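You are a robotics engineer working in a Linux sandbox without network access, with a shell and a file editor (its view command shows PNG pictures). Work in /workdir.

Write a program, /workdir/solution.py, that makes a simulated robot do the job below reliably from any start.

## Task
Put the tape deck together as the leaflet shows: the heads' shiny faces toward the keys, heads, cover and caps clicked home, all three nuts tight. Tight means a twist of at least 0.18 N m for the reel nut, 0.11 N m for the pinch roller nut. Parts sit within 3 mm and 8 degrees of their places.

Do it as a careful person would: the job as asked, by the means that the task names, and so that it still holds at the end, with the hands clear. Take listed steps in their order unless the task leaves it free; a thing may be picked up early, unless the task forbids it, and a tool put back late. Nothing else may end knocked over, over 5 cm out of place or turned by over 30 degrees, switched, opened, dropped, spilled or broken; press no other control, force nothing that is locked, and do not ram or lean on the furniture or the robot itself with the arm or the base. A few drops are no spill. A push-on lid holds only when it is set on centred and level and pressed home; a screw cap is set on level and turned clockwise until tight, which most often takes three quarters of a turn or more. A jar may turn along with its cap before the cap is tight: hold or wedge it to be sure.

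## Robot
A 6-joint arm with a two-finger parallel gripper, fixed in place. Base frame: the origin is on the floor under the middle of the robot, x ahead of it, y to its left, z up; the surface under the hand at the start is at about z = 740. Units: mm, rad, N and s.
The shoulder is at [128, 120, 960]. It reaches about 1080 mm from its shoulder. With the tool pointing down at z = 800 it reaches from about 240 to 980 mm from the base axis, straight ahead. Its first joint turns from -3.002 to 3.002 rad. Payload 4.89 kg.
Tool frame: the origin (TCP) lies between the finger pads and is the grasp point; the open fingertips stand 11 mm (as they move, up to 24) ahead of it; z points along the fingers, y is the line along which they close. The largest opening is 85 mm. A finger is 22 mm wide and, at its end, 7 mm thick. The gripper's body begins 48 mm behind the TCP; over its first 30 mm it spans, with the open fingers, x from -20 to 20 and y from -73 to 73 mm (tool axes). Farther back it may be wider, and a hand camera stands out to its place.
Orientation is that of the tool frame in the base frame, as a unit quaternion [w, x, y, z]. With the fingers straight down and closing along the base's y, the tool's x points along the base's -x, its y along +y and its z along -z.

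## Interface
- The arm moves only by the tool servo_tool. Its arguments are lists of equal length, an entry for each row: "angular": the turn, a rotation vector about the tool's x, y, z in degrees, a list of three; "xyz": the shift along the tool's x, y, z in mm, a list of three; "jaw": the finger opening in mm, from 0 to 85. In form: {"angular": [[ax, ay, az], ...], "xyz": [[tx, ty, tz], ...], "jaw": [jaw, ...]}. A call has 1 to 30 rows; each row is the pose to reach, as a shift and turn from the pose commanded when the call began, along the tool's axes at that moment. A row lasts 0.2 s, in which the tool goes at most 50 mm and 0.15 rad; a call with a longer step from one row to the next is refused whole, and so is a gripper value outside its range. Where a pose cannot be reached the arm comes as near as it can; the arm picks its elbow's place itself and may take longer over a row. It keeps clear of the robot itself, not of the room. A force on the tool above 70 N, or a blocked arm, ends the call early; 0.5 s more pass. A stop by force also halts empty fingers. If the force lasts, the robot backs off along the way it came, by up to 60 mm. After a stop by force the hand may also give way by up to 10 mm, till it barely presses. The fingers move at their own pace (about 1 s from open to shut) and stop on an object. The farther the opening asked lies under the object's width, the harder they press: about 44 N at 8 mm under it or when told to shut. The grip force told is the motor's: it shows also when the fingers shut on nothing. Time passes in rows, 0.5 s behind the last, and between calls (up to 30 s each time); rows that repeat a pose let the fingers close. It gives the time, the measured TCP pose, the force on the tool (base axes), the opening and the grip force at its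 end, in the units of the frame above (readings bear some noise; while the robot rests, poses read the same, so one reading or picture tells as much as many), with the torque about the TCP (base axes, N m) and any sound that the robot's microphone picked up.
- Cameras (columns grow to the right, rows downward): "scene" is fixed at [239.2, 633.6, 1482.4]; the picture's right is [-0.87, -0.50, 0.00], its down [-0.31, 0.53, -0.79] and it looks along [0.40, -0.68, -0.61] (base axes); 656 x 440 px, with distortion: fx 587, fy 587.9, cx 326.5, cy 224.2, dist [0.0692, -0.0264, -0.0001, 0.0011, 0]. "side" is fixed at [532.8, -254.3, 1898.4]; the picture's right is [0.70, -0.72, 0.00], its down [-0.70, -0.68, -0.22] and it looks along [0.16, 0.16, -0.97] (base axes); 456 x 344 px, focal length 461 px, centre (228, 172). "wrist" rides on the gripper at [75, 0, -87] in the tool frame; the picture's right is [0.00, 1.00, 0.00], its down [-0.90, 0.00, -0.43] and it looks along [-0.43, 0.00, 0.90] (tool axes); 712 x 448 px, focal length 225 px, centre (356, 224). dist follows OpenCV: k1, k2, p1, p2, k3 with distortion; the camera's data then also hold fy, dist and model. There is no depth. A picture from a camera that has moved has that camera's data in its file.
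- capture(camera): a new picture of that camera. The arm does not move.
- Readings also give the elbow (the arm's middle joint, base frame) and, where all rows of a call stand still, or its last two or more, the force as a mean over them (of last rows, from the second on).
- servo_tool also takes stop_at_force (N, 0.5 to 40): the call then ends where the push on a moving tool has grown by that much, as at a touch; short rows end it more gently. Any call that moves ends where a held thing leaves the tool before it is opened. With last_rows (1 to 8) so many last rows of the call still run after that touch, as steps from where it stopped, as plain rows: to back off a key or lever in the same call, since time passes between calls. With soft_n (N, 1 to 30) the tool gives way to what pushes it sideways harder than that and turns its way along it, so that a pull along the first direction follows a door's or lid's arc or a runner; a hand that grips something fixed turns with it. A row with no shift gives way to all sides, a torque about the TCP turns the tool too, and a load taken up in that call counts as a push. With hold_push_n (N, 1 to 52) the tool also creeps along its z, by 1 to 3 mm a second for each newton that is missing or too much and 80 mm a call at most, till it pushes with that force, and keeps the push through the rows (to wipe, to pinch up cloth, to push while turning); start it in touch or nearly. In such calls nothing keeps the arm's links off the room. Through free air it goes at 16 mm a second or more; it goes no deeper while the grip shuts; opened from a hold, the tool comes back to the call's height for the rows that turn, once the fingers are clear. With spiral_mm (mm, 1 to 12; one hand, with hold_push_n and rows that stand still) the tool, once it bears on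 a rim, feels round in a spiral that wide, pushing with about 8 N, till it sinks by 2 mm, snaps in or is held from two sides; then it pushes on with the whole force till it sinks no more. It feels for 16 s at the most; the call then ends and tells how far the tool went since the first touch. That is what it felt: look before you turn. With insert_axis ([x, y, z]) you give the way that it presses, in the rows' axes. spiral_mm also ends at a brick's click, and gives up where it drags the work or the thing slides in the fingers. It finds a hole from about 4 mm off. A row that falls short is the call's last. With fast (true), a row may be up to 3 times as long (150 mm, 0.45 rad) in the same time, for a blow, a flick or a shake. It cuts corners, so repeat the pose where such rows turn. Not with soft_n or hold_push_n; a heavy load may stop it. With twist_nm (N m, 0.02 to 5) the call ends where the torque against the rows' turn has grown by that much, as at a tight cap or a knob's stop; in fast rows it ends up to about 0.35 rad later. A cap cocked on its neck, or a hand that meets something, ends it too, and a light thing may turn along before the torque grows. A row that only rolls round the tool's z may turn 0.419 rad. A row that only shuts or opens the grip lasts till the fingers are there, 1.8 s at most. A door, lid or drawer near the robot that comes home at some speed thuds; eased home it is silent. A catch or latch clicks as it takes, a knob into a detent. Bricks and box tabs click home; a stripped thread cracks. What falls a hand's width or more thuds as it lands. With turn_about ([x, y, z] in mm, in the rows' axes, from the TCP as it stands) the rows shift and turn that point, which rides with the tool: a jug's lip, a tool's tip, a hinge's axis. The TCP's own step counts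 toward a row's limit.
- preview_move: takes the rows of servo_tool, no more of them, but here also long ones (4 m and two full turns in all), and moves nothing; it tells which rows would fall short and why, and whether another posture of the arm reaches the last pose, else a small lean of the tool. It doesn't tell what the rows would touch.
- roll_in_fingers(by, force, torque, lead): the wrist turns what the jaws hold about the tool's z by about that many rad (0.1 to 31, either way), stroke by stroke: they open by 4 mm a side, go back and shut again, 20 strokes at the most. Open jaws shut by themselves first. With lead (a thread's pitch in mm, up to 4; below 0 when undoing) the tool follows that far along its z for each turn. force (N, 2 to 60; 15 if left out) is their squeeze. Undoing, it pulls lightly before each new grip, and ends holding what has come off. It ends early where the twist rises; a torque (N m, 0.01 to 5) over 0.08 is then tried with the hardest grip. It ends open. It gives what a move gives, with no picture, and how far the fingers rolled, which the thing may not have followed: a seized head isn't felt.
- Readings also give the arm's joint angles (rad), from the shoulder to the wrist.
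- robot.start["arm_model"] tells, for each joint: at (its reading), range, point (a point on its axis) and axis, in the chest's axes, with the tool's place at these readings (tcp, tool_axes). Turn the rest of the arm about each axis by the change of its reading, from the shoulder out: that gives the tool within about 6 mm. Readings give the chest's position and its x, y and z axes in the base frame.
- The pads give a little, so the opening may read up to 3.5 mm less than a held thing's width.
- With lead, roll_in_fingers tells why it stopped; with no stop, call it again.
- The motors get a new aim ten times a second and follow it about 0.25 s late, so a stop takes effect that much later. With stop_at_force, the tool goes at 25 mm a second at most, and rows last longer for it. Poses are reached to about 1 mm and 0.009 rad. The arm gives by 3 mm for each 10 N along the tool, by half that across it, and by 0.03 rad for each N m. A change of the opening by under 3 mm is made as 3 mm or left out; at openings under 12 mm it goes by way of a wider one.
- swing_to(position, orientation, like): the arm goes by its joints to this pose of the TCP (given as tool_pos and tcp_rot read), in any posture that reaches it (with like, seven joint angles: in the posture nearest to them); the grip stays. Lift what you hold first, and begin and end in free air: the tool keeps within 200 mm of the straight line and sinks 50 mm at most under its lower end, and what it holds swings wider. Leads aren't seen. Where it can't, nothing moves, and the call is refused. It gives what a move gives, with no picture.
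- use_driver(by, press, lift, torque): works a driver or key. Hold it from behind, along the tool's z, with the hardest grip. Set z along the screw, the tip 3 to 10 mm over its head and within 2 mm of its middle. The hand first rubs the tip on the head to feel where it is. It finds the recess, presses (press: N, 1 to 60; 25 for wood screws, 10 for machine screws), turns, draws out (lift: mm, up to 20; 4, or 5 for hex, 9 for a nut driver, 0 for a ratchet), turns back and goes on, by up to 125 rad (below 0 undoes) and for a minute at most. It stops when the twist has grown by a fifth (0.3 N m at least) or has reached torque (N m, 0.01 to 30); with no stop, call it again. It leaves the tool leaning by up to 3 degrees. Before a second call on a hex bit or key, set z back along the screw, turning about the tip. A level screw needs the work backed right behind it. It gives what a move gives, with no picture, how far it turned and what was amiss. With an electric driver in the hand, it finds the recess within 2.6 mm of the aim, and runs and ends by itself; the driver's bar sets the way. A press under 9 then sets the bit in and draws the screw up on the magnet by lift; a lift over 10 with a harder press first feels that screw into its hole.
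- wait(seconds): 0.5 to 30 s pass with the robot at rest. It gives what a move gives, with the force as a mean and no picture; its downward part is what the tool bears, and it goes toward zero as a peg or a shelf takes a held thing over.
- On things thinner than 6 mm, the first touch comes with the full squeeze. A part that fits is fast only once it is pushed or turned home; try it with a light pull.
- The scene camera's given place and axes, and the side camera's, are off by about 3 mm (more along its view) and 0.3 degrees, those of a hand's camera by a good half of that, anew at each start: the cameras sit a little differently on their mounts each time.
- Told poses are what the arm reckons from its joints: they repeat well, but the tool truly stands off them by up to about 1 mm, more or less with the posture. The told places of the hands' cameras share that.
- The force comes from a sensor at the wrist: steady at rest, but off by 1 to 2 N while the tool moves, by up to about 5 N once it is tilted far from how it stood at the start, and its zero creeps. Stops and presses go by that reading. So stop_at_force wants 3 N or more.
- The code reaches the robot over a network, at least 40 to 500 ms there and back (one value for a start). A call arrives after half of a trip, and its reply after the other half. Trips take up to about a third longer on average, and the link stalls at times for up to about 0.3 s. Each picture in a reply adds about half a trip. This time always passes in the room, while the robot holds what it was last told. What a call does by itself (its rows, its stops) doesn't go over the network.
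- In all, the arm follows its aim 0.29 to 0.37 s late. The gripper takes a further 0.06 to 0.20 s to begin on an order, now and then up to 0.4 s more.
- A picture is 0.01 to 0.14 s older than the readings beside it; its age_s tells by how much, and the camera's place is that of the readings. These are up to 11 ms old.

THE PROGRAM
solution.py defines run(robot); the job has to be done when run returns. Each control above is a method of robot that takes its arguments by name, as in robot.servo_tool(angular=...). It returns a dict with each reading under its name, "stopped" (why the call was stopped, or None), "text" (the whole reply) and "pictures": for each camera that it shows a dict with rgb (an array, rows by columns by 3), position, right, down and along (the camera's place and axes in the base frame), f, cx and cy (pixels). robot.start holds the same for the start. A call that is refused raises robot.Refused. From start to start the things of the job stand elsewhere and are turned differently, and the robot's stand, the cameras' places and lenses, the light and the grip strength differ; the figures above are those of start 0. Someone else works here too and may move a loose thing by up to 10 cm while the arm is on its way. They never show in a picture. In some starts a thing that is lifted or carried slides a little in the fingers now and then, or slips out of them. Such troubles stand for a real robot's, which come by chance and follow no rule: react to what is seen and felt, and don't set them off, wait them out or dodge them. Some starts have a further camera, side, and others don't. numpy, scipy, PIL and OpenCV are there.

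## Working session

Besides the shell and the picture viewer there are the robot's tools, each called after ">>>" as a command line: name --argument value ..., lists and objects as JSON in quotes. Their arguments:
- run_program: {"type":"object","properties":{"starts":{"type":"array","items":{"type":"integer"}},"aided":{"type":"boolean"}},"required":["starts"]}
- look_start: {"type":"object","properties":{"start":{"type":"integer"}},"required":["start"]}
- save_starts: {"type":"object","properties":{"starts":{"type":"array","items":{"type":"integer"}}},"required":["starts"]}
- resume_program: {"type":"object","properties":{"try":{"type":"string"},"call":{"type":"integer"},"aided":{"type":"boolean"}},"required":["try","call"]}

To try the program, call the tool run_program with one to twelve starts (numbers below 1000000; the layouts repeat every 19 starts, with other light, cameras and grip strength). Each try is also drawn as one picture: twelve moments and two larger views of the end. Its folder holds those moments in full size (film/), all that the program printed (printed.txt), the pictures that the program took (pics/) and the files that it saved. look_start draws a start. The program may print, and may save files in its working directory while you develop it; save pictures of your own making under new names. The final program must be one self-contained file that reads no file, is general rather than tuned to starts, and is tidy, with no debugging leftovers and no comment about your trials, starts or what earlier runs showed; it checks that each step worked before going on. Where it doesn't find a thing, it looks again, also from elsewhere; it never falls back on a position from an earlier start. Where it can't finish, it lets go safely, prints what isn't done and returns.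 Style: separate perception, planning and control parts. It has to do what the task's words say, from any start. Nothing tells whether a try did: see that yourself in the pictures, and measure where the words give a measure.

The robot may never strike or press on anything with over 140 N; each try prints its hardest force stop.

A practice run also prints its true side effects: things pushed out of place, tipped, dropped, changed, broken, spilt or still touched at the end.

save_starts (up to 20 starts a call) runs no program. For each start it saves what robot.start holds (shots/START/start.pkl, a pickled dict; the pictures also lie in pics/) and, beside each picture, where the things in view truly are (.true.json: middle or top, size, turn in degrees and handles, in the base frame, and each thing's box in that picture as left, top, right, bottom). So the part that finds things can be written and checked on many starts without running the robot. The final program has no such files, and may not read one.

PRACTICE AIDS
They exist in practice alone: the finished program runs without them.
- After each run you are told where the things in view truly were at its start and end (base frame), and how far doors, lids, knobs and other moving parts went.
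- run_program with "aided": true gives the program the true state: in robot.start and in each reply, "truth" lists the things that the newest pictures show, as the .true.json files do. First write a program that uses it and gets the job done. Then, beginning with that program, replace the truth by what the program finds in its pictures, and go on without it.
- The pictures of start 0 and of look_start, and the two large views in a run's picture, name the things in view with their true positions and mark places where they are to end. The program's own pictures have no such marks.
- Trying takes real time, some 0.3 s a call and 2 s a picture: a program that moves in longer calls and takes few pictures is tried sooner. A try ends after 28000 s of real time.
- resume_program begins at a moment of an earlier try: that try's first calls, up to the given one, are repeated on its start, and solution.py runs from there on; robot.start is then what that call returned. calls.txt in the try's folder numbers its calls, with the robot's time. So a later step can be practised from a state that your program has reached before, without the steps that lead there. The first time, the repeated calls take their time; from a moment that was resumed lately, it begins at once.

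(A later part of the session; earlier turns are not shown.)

View /tmp/m0.png

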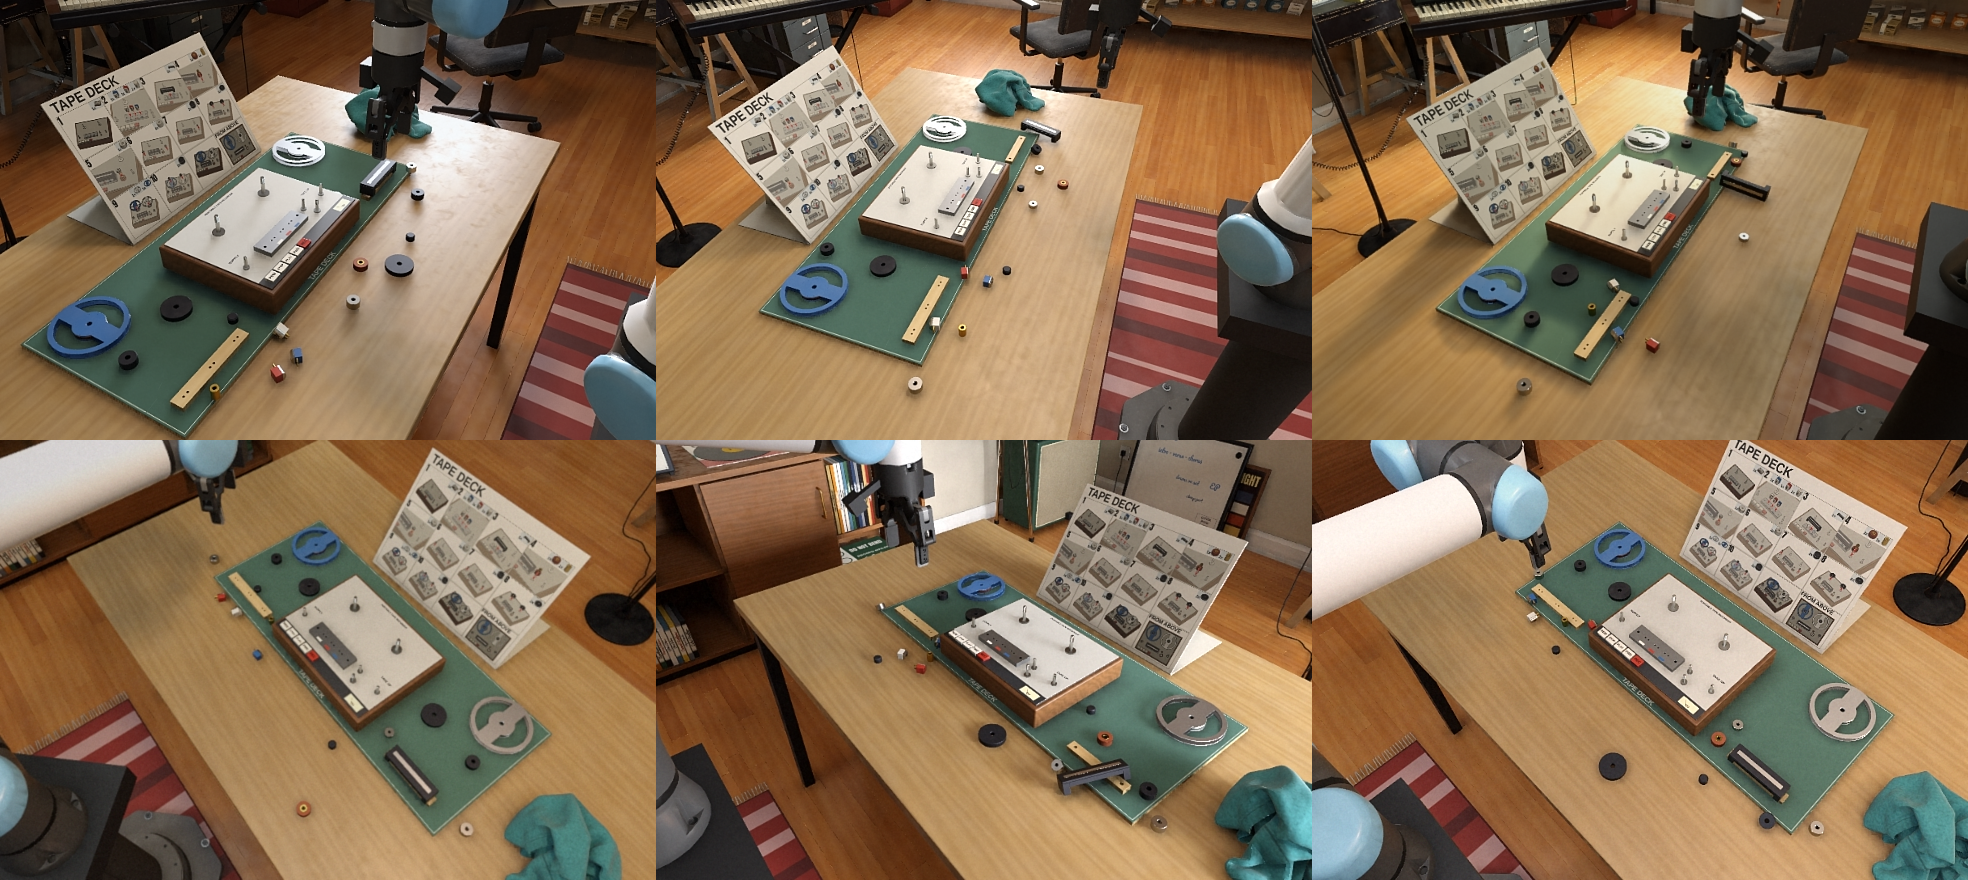

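View /tmp/m1.png

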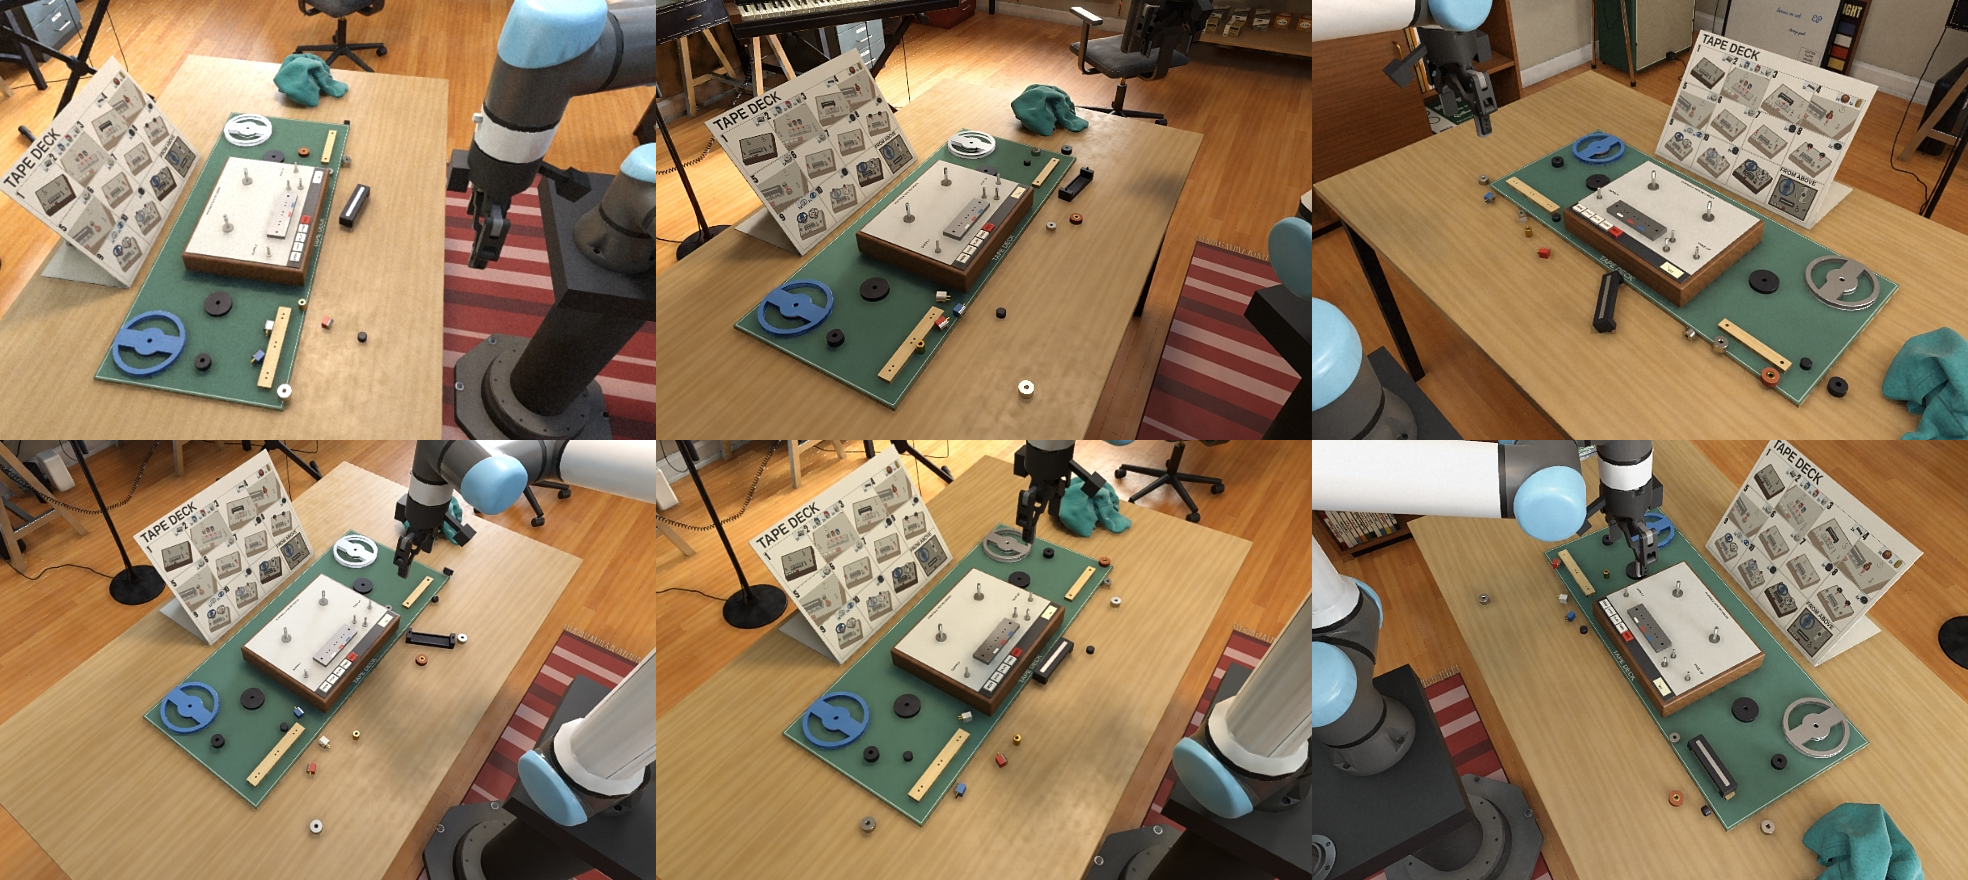

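View /tmp/m2.png

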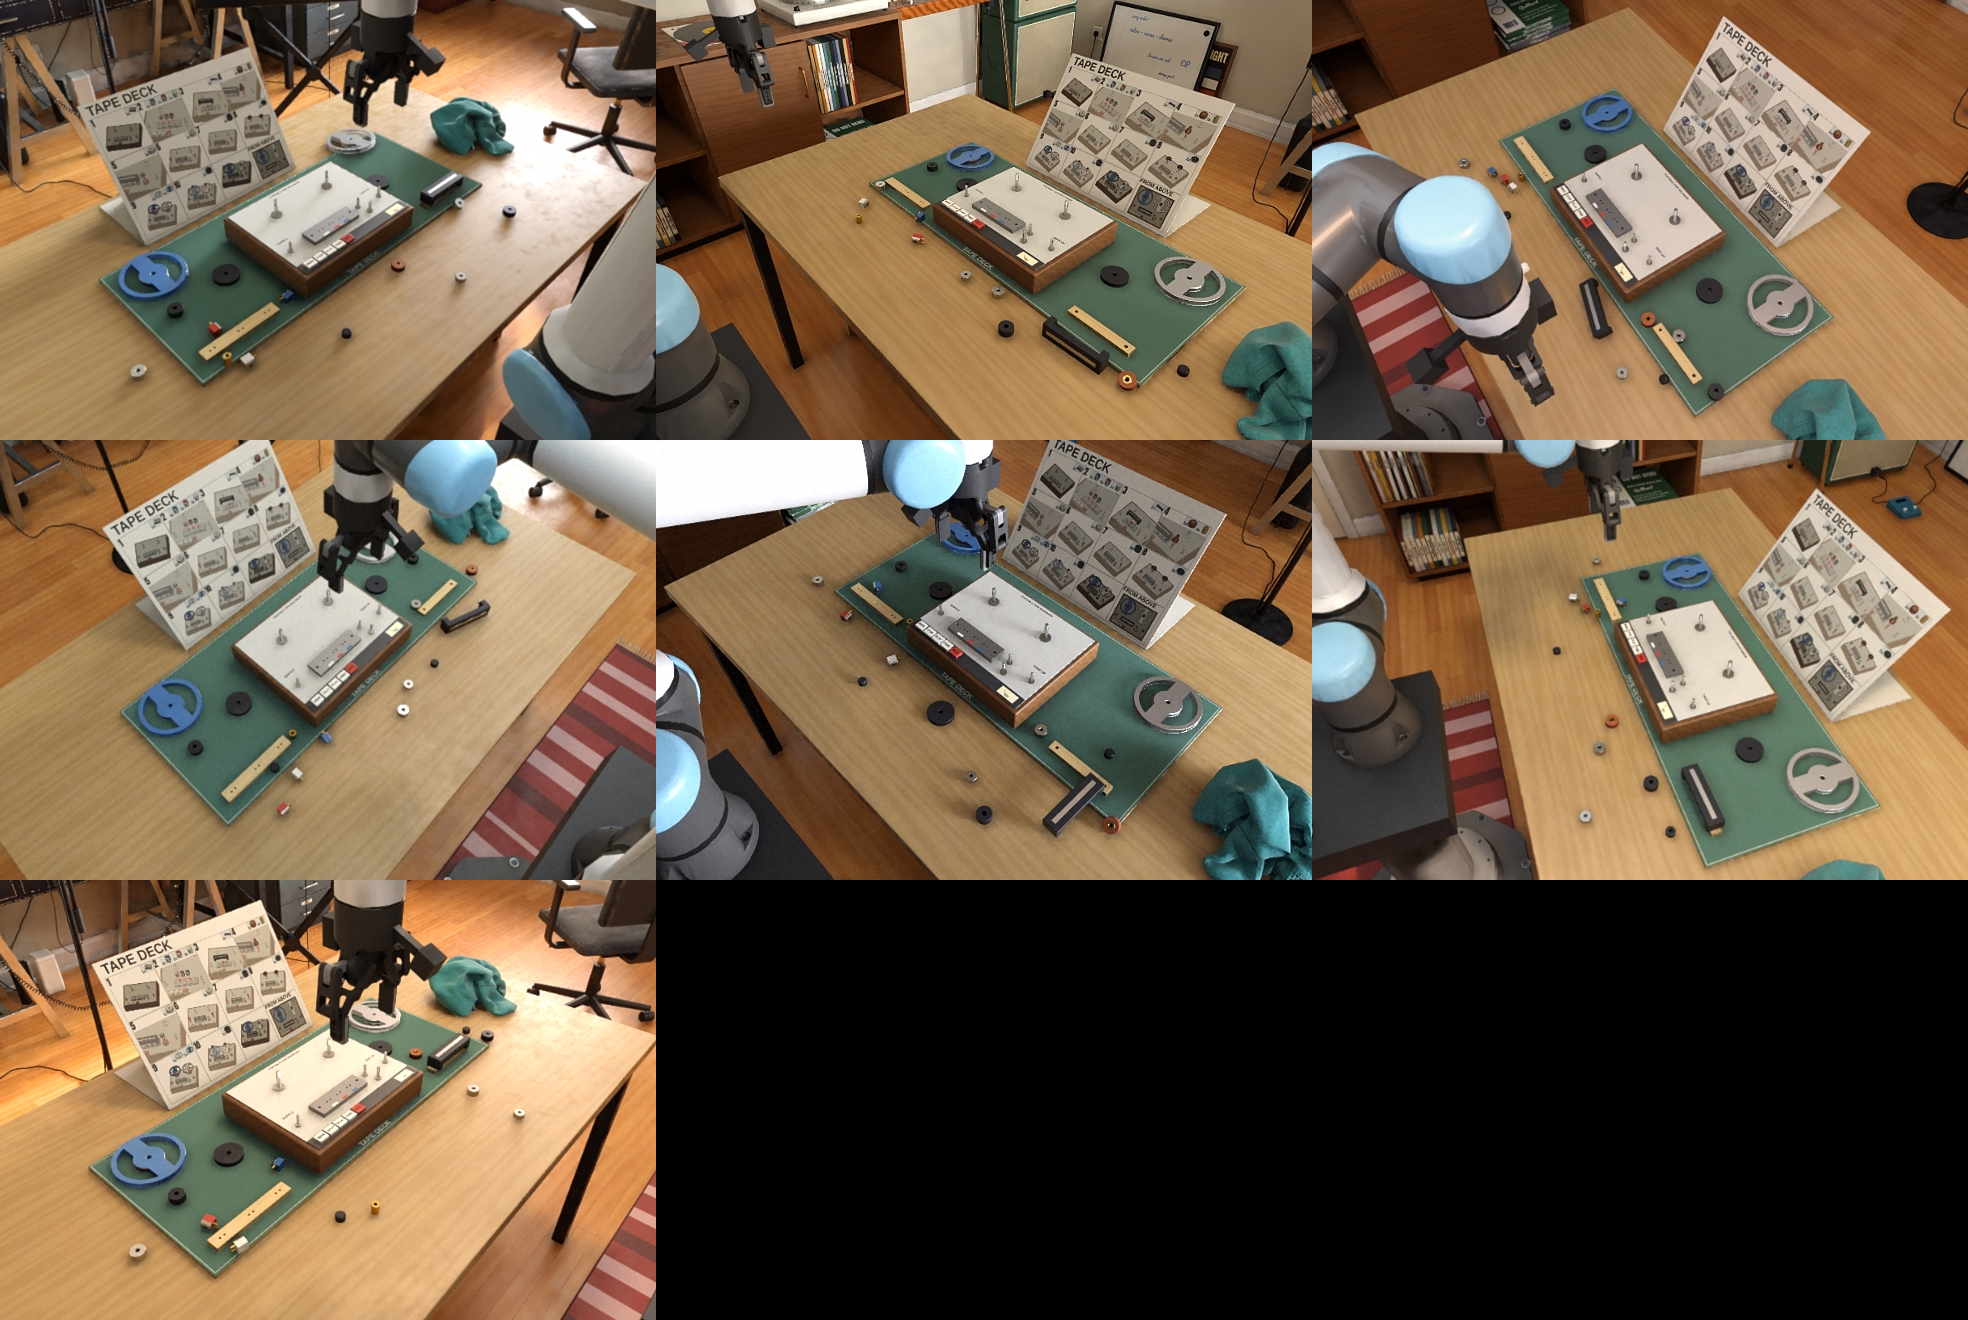

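```bash
mkdir -p /workdir/dev; cd /workdir; cat > dev/xlib.py <<'E'
import math, time, pickle
import numpy as np
import cv2
from scipy.spatial.transform import Rotation as Rot

def quat_R(q):
    return Rot.from_quat([q[1], q[2], q[3], q[0]]).as_matrix()
def R_quat(R):
    q = Rot.from_matrix(R).as_quat()
    return [float(q[3]), float(q[0]), float(q[1]), float(q[2])]
def rotv(v, deg):
    v = np.asarray(v, float)
    return Rot.from_rotvec(v / np.linalg.norm(v) * math.radians(deg)).as_matrix()
DOWN = np.diag([-1.0, 1.0, -1.0])
def down(yaw=0, pitch=0):
    # pitch>0: fingers point forward (away from camera side)
    return rotv([0, 0, 1], yaw) @ rotv([0, 1, 0], -pitch) @ DOWN

class X:
    def __init__(s, robot):
        s.r = robot; s.take(robot.start); s.jaw = min(85, max(0, s.last['finger_gap']))
    def take(s, rep):
        s.last = rep; s.p = np.array(rep['tool_pos'], float); s.R = quat_R(rep['tcp_rot']); return rep
    def rows(s, p, R, step=45, ang=0.13):
        d = s.R.T @ (np.asarray(p, float) - s.p); w = Rot.from_matrix(s.R.T @ R).as_rotvec()
        n = max(1, math.ceil(np.linalg.norm(d) / step), math.ceil(np.linalg.norm(w) / ang))
        return [d * (i + 1) / n for i in range(n)], [np.degrees(w) * (i + 1) / n for i in range(n)]
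    def go(s, p, R=None, jaw=None, step=45, hold=0, **kw):
        if R is None: R = s.R
        if jaw is not None: s.jaw = jaw
        while True:
            xs, ws = s.rows(p, R, step)
            more = len(xs) > 30 - hold
            xs, ws = xs[:30 - hold], ws[:30 - hold]
            xs += [xs[-1]] * hold; ws += [ws[-1]] * hold
            rep = s.take(s.r.servo_tool(angular=[list(map(float, w)) for w in ws], xyz=[list(map(float, x)) for x in xs], jaw=[float(s.jaw)] * len(xs), **kw))
            if rep['stopped']: print('STOP', rep['stopped'])
            if not more or rep['stopped']: return rep
    def grip(s, jaw):
        s.jaw = jaw
        return s.take(s.r.servo_tool(angular=[[0, 0, 0]] * 2, xyz=[[0, 0, 0]] * 2, jaw=[float(jaw)] * 2))
    def cap(s, cam='wrist'):
        rep = s.r.capture(camera=cam); s.lastcap = rep
        return rep['pictures'][cam]
    def show(s, tag=''):
        l = s.last
        print(tag, 't', l['time_s'], 'p', l['tool_pos'], 'q', l['tcp_rot'], 'F', l['contact_force'], 'T', l['ft_torque'], 'gap', l['finger_gap'], 'gf', l['gripper_force'], {k: v for k, v in l.items() if k not in ('time_s','tool_pos','tcp_rot','contact_force','ft_torque','finger_gap','gripper_force','text','pictures','elbow','chest position','chest axes','joint angles','truth','arm_model') and v})
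E
cat > dev/e1.py <<'E'
def run(robot):
    x = X(robot)
    t=time.time()
    r = x.go([650,-70,1000], down(0,0))
    print(r['text'], r.keys(), r['pictures'].keys(), time.time()-t)
    t=time.time()
    x.cap(); print(x.lastcap['text'], x.lastcap.keys(), time.time()-t)
    print(x.lastcap.get('truth'))
    x.go([850,-70,950], down(0,30)); x.show(); x.cap()
    x.go([800,-70,870], down(0,0)); x.show(); x.cap()
    x.go([720,-70,850], down(0,0)); x.show(); x.cap()
    x.go([720,-130,850], down(0,-25)); x.show(); x.cap()
    x.go([720,-10,850], down(0,-25)); x.show(); x.cap()
    x.go([720,-10,950], down(0,0))
    x.go([620,140,810], down(0,0)); x.show(); x.cap()
    x.go([620,140,810], down(90,0)); x.show(); x.cap()
    x.go([620,140,810], down(-90,0)); x.show(); x.cap()
    x.go([700,230,820], down(0,0)); x.show(); x.cap()
    x.go([900,230,820], down(0,0)); x.show(); x.cap()
    x.go([900,230,950], down(0,0))
    x.go([700,-330,950], down(0,0))
    x.go([700,-330,830], down(0,0)); x.show(); x.cap()
    x.go([800,-280,830], down(0,0)); x.show(); x.cap()
    x.go([700,-330,950], down(0,0))
E
cat dev/xlib.py dev/e1.py > solution.py
```

```text
(no output)
```

>>> run_program --starts '[0]' --aided true

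```text
start 0: the program ran to its end; ended at 39 s after 30 calls; force stops 0; side effects: none; picture: runs/003_start0/film.png
truly, at the start (base frame, mm): reel platter middle [817.0, 152.0, 754.0], turned -90.0 degrees; supply reel middle [913.0, 252.0, 755.0], turned -90.0 degrees; guide roller middle [565.0, -15.0, 747.0], turned -17.0 degrees; reel platter middle [535.0, -144.0, 745.0], turned 98.0 degrees; take-up reel middle [913.0, -392.0, 755.0], turned -90.0 degrees; guide roller middle [646.0, -452.0, 756.0], turned -128.0 degrees; capstan sleeve middle [650.0, 256.0, 759.0], turned -61.0 degrees; pinch roller middle [598.0, -109.0, 746.0], turned 12.0 degrees; reel nut middle [803.0, 275.0, 757.0], turned -90.0 degrees; roller cap middle [719.0, 124.0, 755.0], turned -111.0 degrees; reel nut middle [594.0, -369.0, 748.0], turned -121.0 degrees; roller cap middle [551.0, -231.0, 746.0], turned 138.0 degrees; erase head middle [631.0, 107.0, 751.0], turned 180.0 degrees; record head middle [596.0, 175.0, 748.0], turned -101.0 degrees; playback head middle [585.0, 137.0, 748.0], turned 56.0 degrees; head cover middle [685.0, -360.0, 767.0], turned -90.0 degrees
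truly, at the end (base frame, mm): reel platter middle [817.0, 152.0, 754.0], turned -90.0 degrees; supply reel middle [913.0, 252.0, 755.0], turned -90.0 degrees; guide roller middle [565.0, -15.0, 747.0], turned -17.0 degrees; reel platter middle [535.0, -144.0, 745.0], turned 98.0 degrees; take-up reel middle [913.0, -392.0, 755.0], turned -90.0 degrees; guide roller middle [646.0, -452.0, 756.0], turned -128.0 degrees; capstan sleeve middle [650.0, 256.0, 759.0], turned -61.0 degrees; pinch roller middle [598.0, -109.0, 746.0], turned 12.0 degrees; reel nut middle [803.0, 275.0, 757.0], turned -90.0 degrees; roller cap middle [719.0, 124.0, 755.0], turned -111.0 degrees; reel nut middle [594.0, -369.0, 748.0], turned -121.0 degrees; roller cap middle [551.0, -231.0, 746.0], turned 138.0 degrees; erase head middle [631.0, 107.0, 751.0], turned 180.0 degrees; record head middle [596.0, 175.0, 748.0], turned -101.0 degrees; playback head middle [585.0, 137.0, 748.0], turned 56.0 degrees; head cover middle [685.0, -360.0, 767.0], turned -90.0 degrees
op_z': [740.0, 756.0]}, {'name': 'playback head', 'centre': [585.0, 137.0, 748.0], 'size': [16.0, 18.0, 26.0], 'yaw': 56.0, 'tilt': 90, 'foot_top_z': [740.0, 756.0]}, {'name': 'head cover', 'centre': [685.0, -360.0, 767.0], 'size': [118.0, 32.0, 33.0], 'yaw': -90.0, 'tilt': 0, 'foot_top_z': [751.0, 784.0]}]
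 t 3.5 p [850.2, -70.0, 950.8] q [0.261, 0.0, 0.965, 0.0] F [-0.3, -0.9, 0.5] T [0.09, -0.02, 0.05] gap 85.2 gf 0.1 {"joints allow a turn about the tool's z of": [3.316, -2.793]}
 t 5.5 p [800.0, -69.7, 870.4] q [-0.001, 0.001, 1.0, 0.002] F [0.5, -0.2, -0.3] T [0.04, 0.06, 0.01] gap 85.2 gf 0.0 {"joints allow a turn about the tool's z of": [3.316, -2.793]}
 t 7.0 p [719.9, -70.8, 849.2] q [0.003, 0.001, 1.0, -0.002] F [0.5, -0.9, 0.2] T [0.12, 0.06, -0.02] gap 85.2 gf 0.1 {"joints allow a turn about the tool's z of": [3.316, -2.618]}
 t 8.8 p [719.6, -129.6, 850.4] q [-0.218, -0.002, 0.976, 0.0] F [0.2, -1.3, -0.4] T [0.2, 0.04, -0.1] gap 85.2 gf 0.1 {"joints allow a turn about the tool's z of": [3.316, -2.618]}
 t 10.6 p [720.7, -9.8, 849.7] q [-0.218, 0.001, 0.976, -0.001] F [0.8, -1.7, -0.2] T [0.21, 0.08, -0.12] gap 85.2 gf 0.0 {"joints allow a turn about the tool's z of": [3.142, -2.793]}
 t 14.3 p [619.4, 139.5, 810.4] q [0.001, -0.003, 1.0, -0.001] F [-0.4, -0.4, -0.3] T [0.06, -0.08, -0.02] gap 85.2 gf 0.0 {"joints allow a turn about the tool's z of": [2.967, -2.967]}
 t 17.9 p [620.3, 139.6, 810.6] q [0.0, -0.707, 0.708, 0.001] F [0.0, -0.6, -0.4] T [0.09, -0.04, -0.02] gap 85.2 gf 0.0 {"joints allow a turn about the tool's z of": [4.538, -1.396]}
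 t 23.9 p [620.5, 140.2, 809.8] q [-0.002, 0.708, 0.706, 0.001] F [0.1, -0.8, 0.1] T [0.12, 0.0, 0.0] gap 85.2 gf 0.1 {"joints allow a turn about the tool's z of": [1.396, -4.538]}
 t 27.4 p [699.4, 230.7, 819.6] q [-0.001, 0.0, 1.0, -0.004] F [-0.2, -1.0, -0.4] T [0.15, -0.04, -0.01] gap 85.2 gf 0.0 {"joints allow a turn about the tool's z of": [2.793, -3.142]}
 t 29.3 p [899.7, 229.8, 819.6] q [-0.003, 0.001, 1.0, 0.001] F [-0.4, -0.1, -0.1] T [0.02, -0.08, -0.01] gap 85.2 gf 0.0 {"joints allow a turn about the tool's z of": [2.793, -3.142]}
 t 36.0 p [699.3, -329.5, 829.9] q [-0.001, 0.001, 1.0, 0.002] F [0.4, -0.9, 0.5] T [0.12, 0.03, 0.0] gap 85.2 gf 0.0 {"joints allow a turn about the tool's z of": [3.665, -2.269]}
 t 37.5 p [800.2, -279.8, 830.2] q [-0.002, 0.001, 1.0, 0.0] F [-0.2, -0.7, 0.1] T [0.1, -0.06, -0.03] gap 85.2 gf 0.0 {"joints allow a turn about the tool's z of": [3.491, -2.443]}
```

```bash
cd /workdir/runs/003_start0; ls . pics film; cut -c1-400 printed.txt | head -40; head -20 calls.txt | cut -c1-200
cat > /workdir/dev/mont.py <<'E'
import sys
from PIL import Image
# usage: mont.py out cols scale [crop=l,t,r,b] files...
out,cols,sc=sys.argv[1],int(sys.argv[2]),float(sys.argv[3]); fs=sys.argv[4:]; crop=None
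if fs[0].startswith('crop='): crop=tuple(map(int,fs[0][5:].split(','))); fs=fs[1:]
ims=[Image.open(f).convert('RGB') for f in fs]
if crop: ims=[i.crop(crop) for i in ims]
ims=[i.resize((int(i.width*sc),int(i.height*sc)),Image.BICUBIC) for i in ims]
w=max(i.width for i in ims);h=max(i.height for i in ims)
M=Image.new('RGB',(w*cols,h*((len(ims)+cols-1)//cols)))
from PIL import ImageDraw
for k,i in enumerate(ims):
    ImageDraw.Draw(i).text((3,3),fs[k].split('/')[-1][:-4],fill=(255,255,0))
    M.paste(i,(w*(k%cols),h*(k//cols)))
M.save(out)
E
```

```text
.:
calls.txt
film
film.png
pics
printed.txt
solution.py

film:
00_0s.png
01_5s.png
02_5s.png
03_11s.png
04_18s.png
05_18s.png
06_24s.png
07_24s.png
08_29s.png
09_35s.png
10_35s.png
11_39s.png

pics:
000_scene.json
000_scene.png
000_side.json
000_side.png
000_wrist.json
000_wrist.png
002_wrist.json
002_wrist.png
004_wrist.json
004_wrist.png
007_wrist.json
007_wrist.png
009_wrist.json
009_wrist.png
011_wrist.json
011_wrist.png
014_wrist.json
014_wrist.png
017_wrist.json
017_wrist.png
020_wrist.json
020_wrist.png
023_wrist.json
023_wrist.png
025_wrist.json
025_wrist.png
028_wrist.json
028_wrist.png
033_wrist.json
033_wrist.png
035_wrist.json
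035_wrist.png
time_s: 1.3
tool_pos: [649.9, -69.6, 999.8]
tcp_rot: [-0.002, 0.0, 1.0, -0.001]
contact_force: [-0.2, -0.5, -0.6]
ft_torque: [0.07, -0.06, -0.01]
finger_gap: 85.2
gripper_force: 0.1
joint angles: [-0.344, 0.26, 0.0, 1.646, 1.904, 1.574, -0.344]
elbow: [165.1, -29.9, 1371.1]
joints allow a turn about the tool's z of: [3.316, -2.618]
chest position: [-0.0, 0.1, 960.1]
chest axes: [[1.0, 0.0001, 0.0], [-0.0001, 1.0, 0.0], [0.0, 0.0, 1.0]] dict_keys(['stopped', 'text', 'time_s', 'tool_pos', 'tcp_rot', 'contact_force', 'ft_torque', 'finger_gap', 'gripper_force', 'joint angles', 'elbow', "joints allow a turn about the tool's z of", 'chest position', 'chest axes', 'truth', 'pictures']) dict_keys([]) 1.2022573947906494
taken dict_keys(['stopped', 'text', 'taken', 'truth', 'pictures']) 1.2071466445922852
[{'name': 'reel platter', 'centre': [817.0, 152.0, 754.0], 'size': [54.0, 54.0, 10.0], 'yaw': -90.0, 'tilt': 0, 'foot_top_z': [749.0, 759.0]}, {'name': 'supply reel', 'centre': [913.0, 252.0, 755.0], 'size': [127.0, 127.0, 12.0], 'yaw': -90.0, 'tilt': 0, 'foot_top_z': [749.0, 761.0]}, {'name': 'guide roller', 'centre': [565.0, -15.0, 747.0], 'size': [24.0, 24.0, 14.0], 'yaw': -17.0, 'tilt': 0, 'fo
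 t 3.5 p [850.2, -70.0, 950.8] q [0.261, 0.0, 0.965, 0.0] F [-0.3, -0.9, 0.5] T [0.09, -0.02, 0.05] gap 85.2 gf 0.1 {"joints allow a turn about the tool's z of": [3.316, -2.793]}
 t 5.5 p [800.0, -69.7, 870.4] q [-0.001, 0.001, 1.0, 0.002] F [0.5, -0.2, -0.3] T [0.04, 0.06, 0.01] gap 85.2 gf 0.0 {"joints allow a turn about the tool's z of": [3.316, -2.793]}
 t 7.0 p [719.9, -70.8, 849.2] q [0.003, 0.001, 1.0, -0.002] F [0.5, -0.9, 0.2] T [0.12, 0.06, -0.02] gap 85.2 gf 0.1 {"joints allow a turn about the tool's z of": [3.316, -2.618]}
 t 8.8 p [719.6, -129.6, 850.4] q [-0.218, -0.002, 0.976, 0.0] F [0.2, -1.3, -0.4] T [0.2, 0.04, -0.1] gap 85.2 gf 0.1 {"joints allow a turn about the tool's z of": [3.316, -2.618]}
 t 10.6 p [720.7, -9.8, 849.7] q [-0.218, 0.001, 0.976, -0.001] F [0.8, -1.7, -0.2] T [0.21, 0.08, -0.12] gap 85.2 gf 0.0 {"joints allow a turn about the tool's z of": [3.142, -2.793]}
 t 14.3 p [619.4, 139.5, 810.4] q [0.001, -0.003, 1.0, -0.001] F [-0.4, -0.4, -0.3] T [0.06, -0.08, -0.02] gap 85.2 gf 0.0 {"joints allow a turn about the tool's z of": [2.967, -2.967]}
 t 17.9 p [620.3, 139.6, 810.6] q [0.0, -0.707, 0.708, 0.001] F [0.0, -0.6, -0.4] T [0.09, -0.04, -0.02] gap 85.2 gf 0.0 {"joints allow a turn about the tool's z of": [4.538, -1.396]}
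 t 23.9 p [620.5, 140.2, 809.8] q [-0.002, 0.708, 0.706, 0.001] F [0.1, -0.8, 0.1] T [0.12, 0.0, 0.0] gap 85.2 gf 0.1 {"joints allow a turn about the tool's z of": [1.396, -4.538]}
 t 27.4 p [699.4, 230.7, 819.6] q [-0.001, 0.0, 1.0, -0.004] F [-0.2, -1.0, -0.4] T [0.15, -0.04, -0.01] gap 85.2 gf 0.0 {"joints allow a turn about the tool's z of": [2.793, -3.142]}
 t 29.3 p [899.7, 229.8, 819.6] q [-0.003, 0.001, 1.0, 0.001] F [-0.4, -0.1, -0.1] T [0.02, -0.08, -0.01] gap 85.2 gf 0.0 {"joints allow a turn about the tool's z of": [2.793, -3.142]}
 t 36.0 p [699.3, -329.5, 829.9] q [-0.001, 0.001, 1.0, 0.002] F [0.4, -0.9, 0.5] T [0.12, 0.03, 0.0] gap 85.2 gf 0.0 {"joints allow a turn about the tool's z of": [3.665, -2.269]}
 t 37.5 p [800.2, -279.8, 830.2] q [-0.002, 0.001, 1.0, 0.0] F [-0.2, -0.7, 0.1] T [0.1, -0.06, -0.03] gap 85.2 gf 0.0 {"joints allow a turn about the tool's z of": [3.491, -2.443]}
1 1.3 s servo_tool
2 1.4 s capture
3 3.5 s servo_tool
4 3.6 s capture
5 5.5 s servo_tool
6 5.6 s capture
7 7.0 s servo_tool
8 7.1 s capture
9 8.8 s servo_tool
10 8.9 s capture
11 10.6 s servo_tool
12 10.8 s capture
13 12.4 s servo_tool
14 14.3 s servo_tool
15 14.5 s capture
16 17.9 s servo_tool
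17 18.1 s capture
18 23.9 s servo_tool
19 24.0 s capture
20 27.4 s servo_tool
```

```bash
cd /workdir/runs/003_start0/pics; python3 /workdir/dev/mont.py /tmp/a.png 1 2 004_wrist.png; python3 /workdir/dev/mont.py /tmp/b.png 2 1.4 007_wrist.png 009_wrist.png 011_wrist.png 014_wrist.png;  python3 /workdir/dev/mont.py /tmp/c.png 2 1.4 017_wrist.png 020_wrist.png 023_wrist.png 025_wrist.png 028_wrist.png 033_wrist.png
```

```text
(no output)
```

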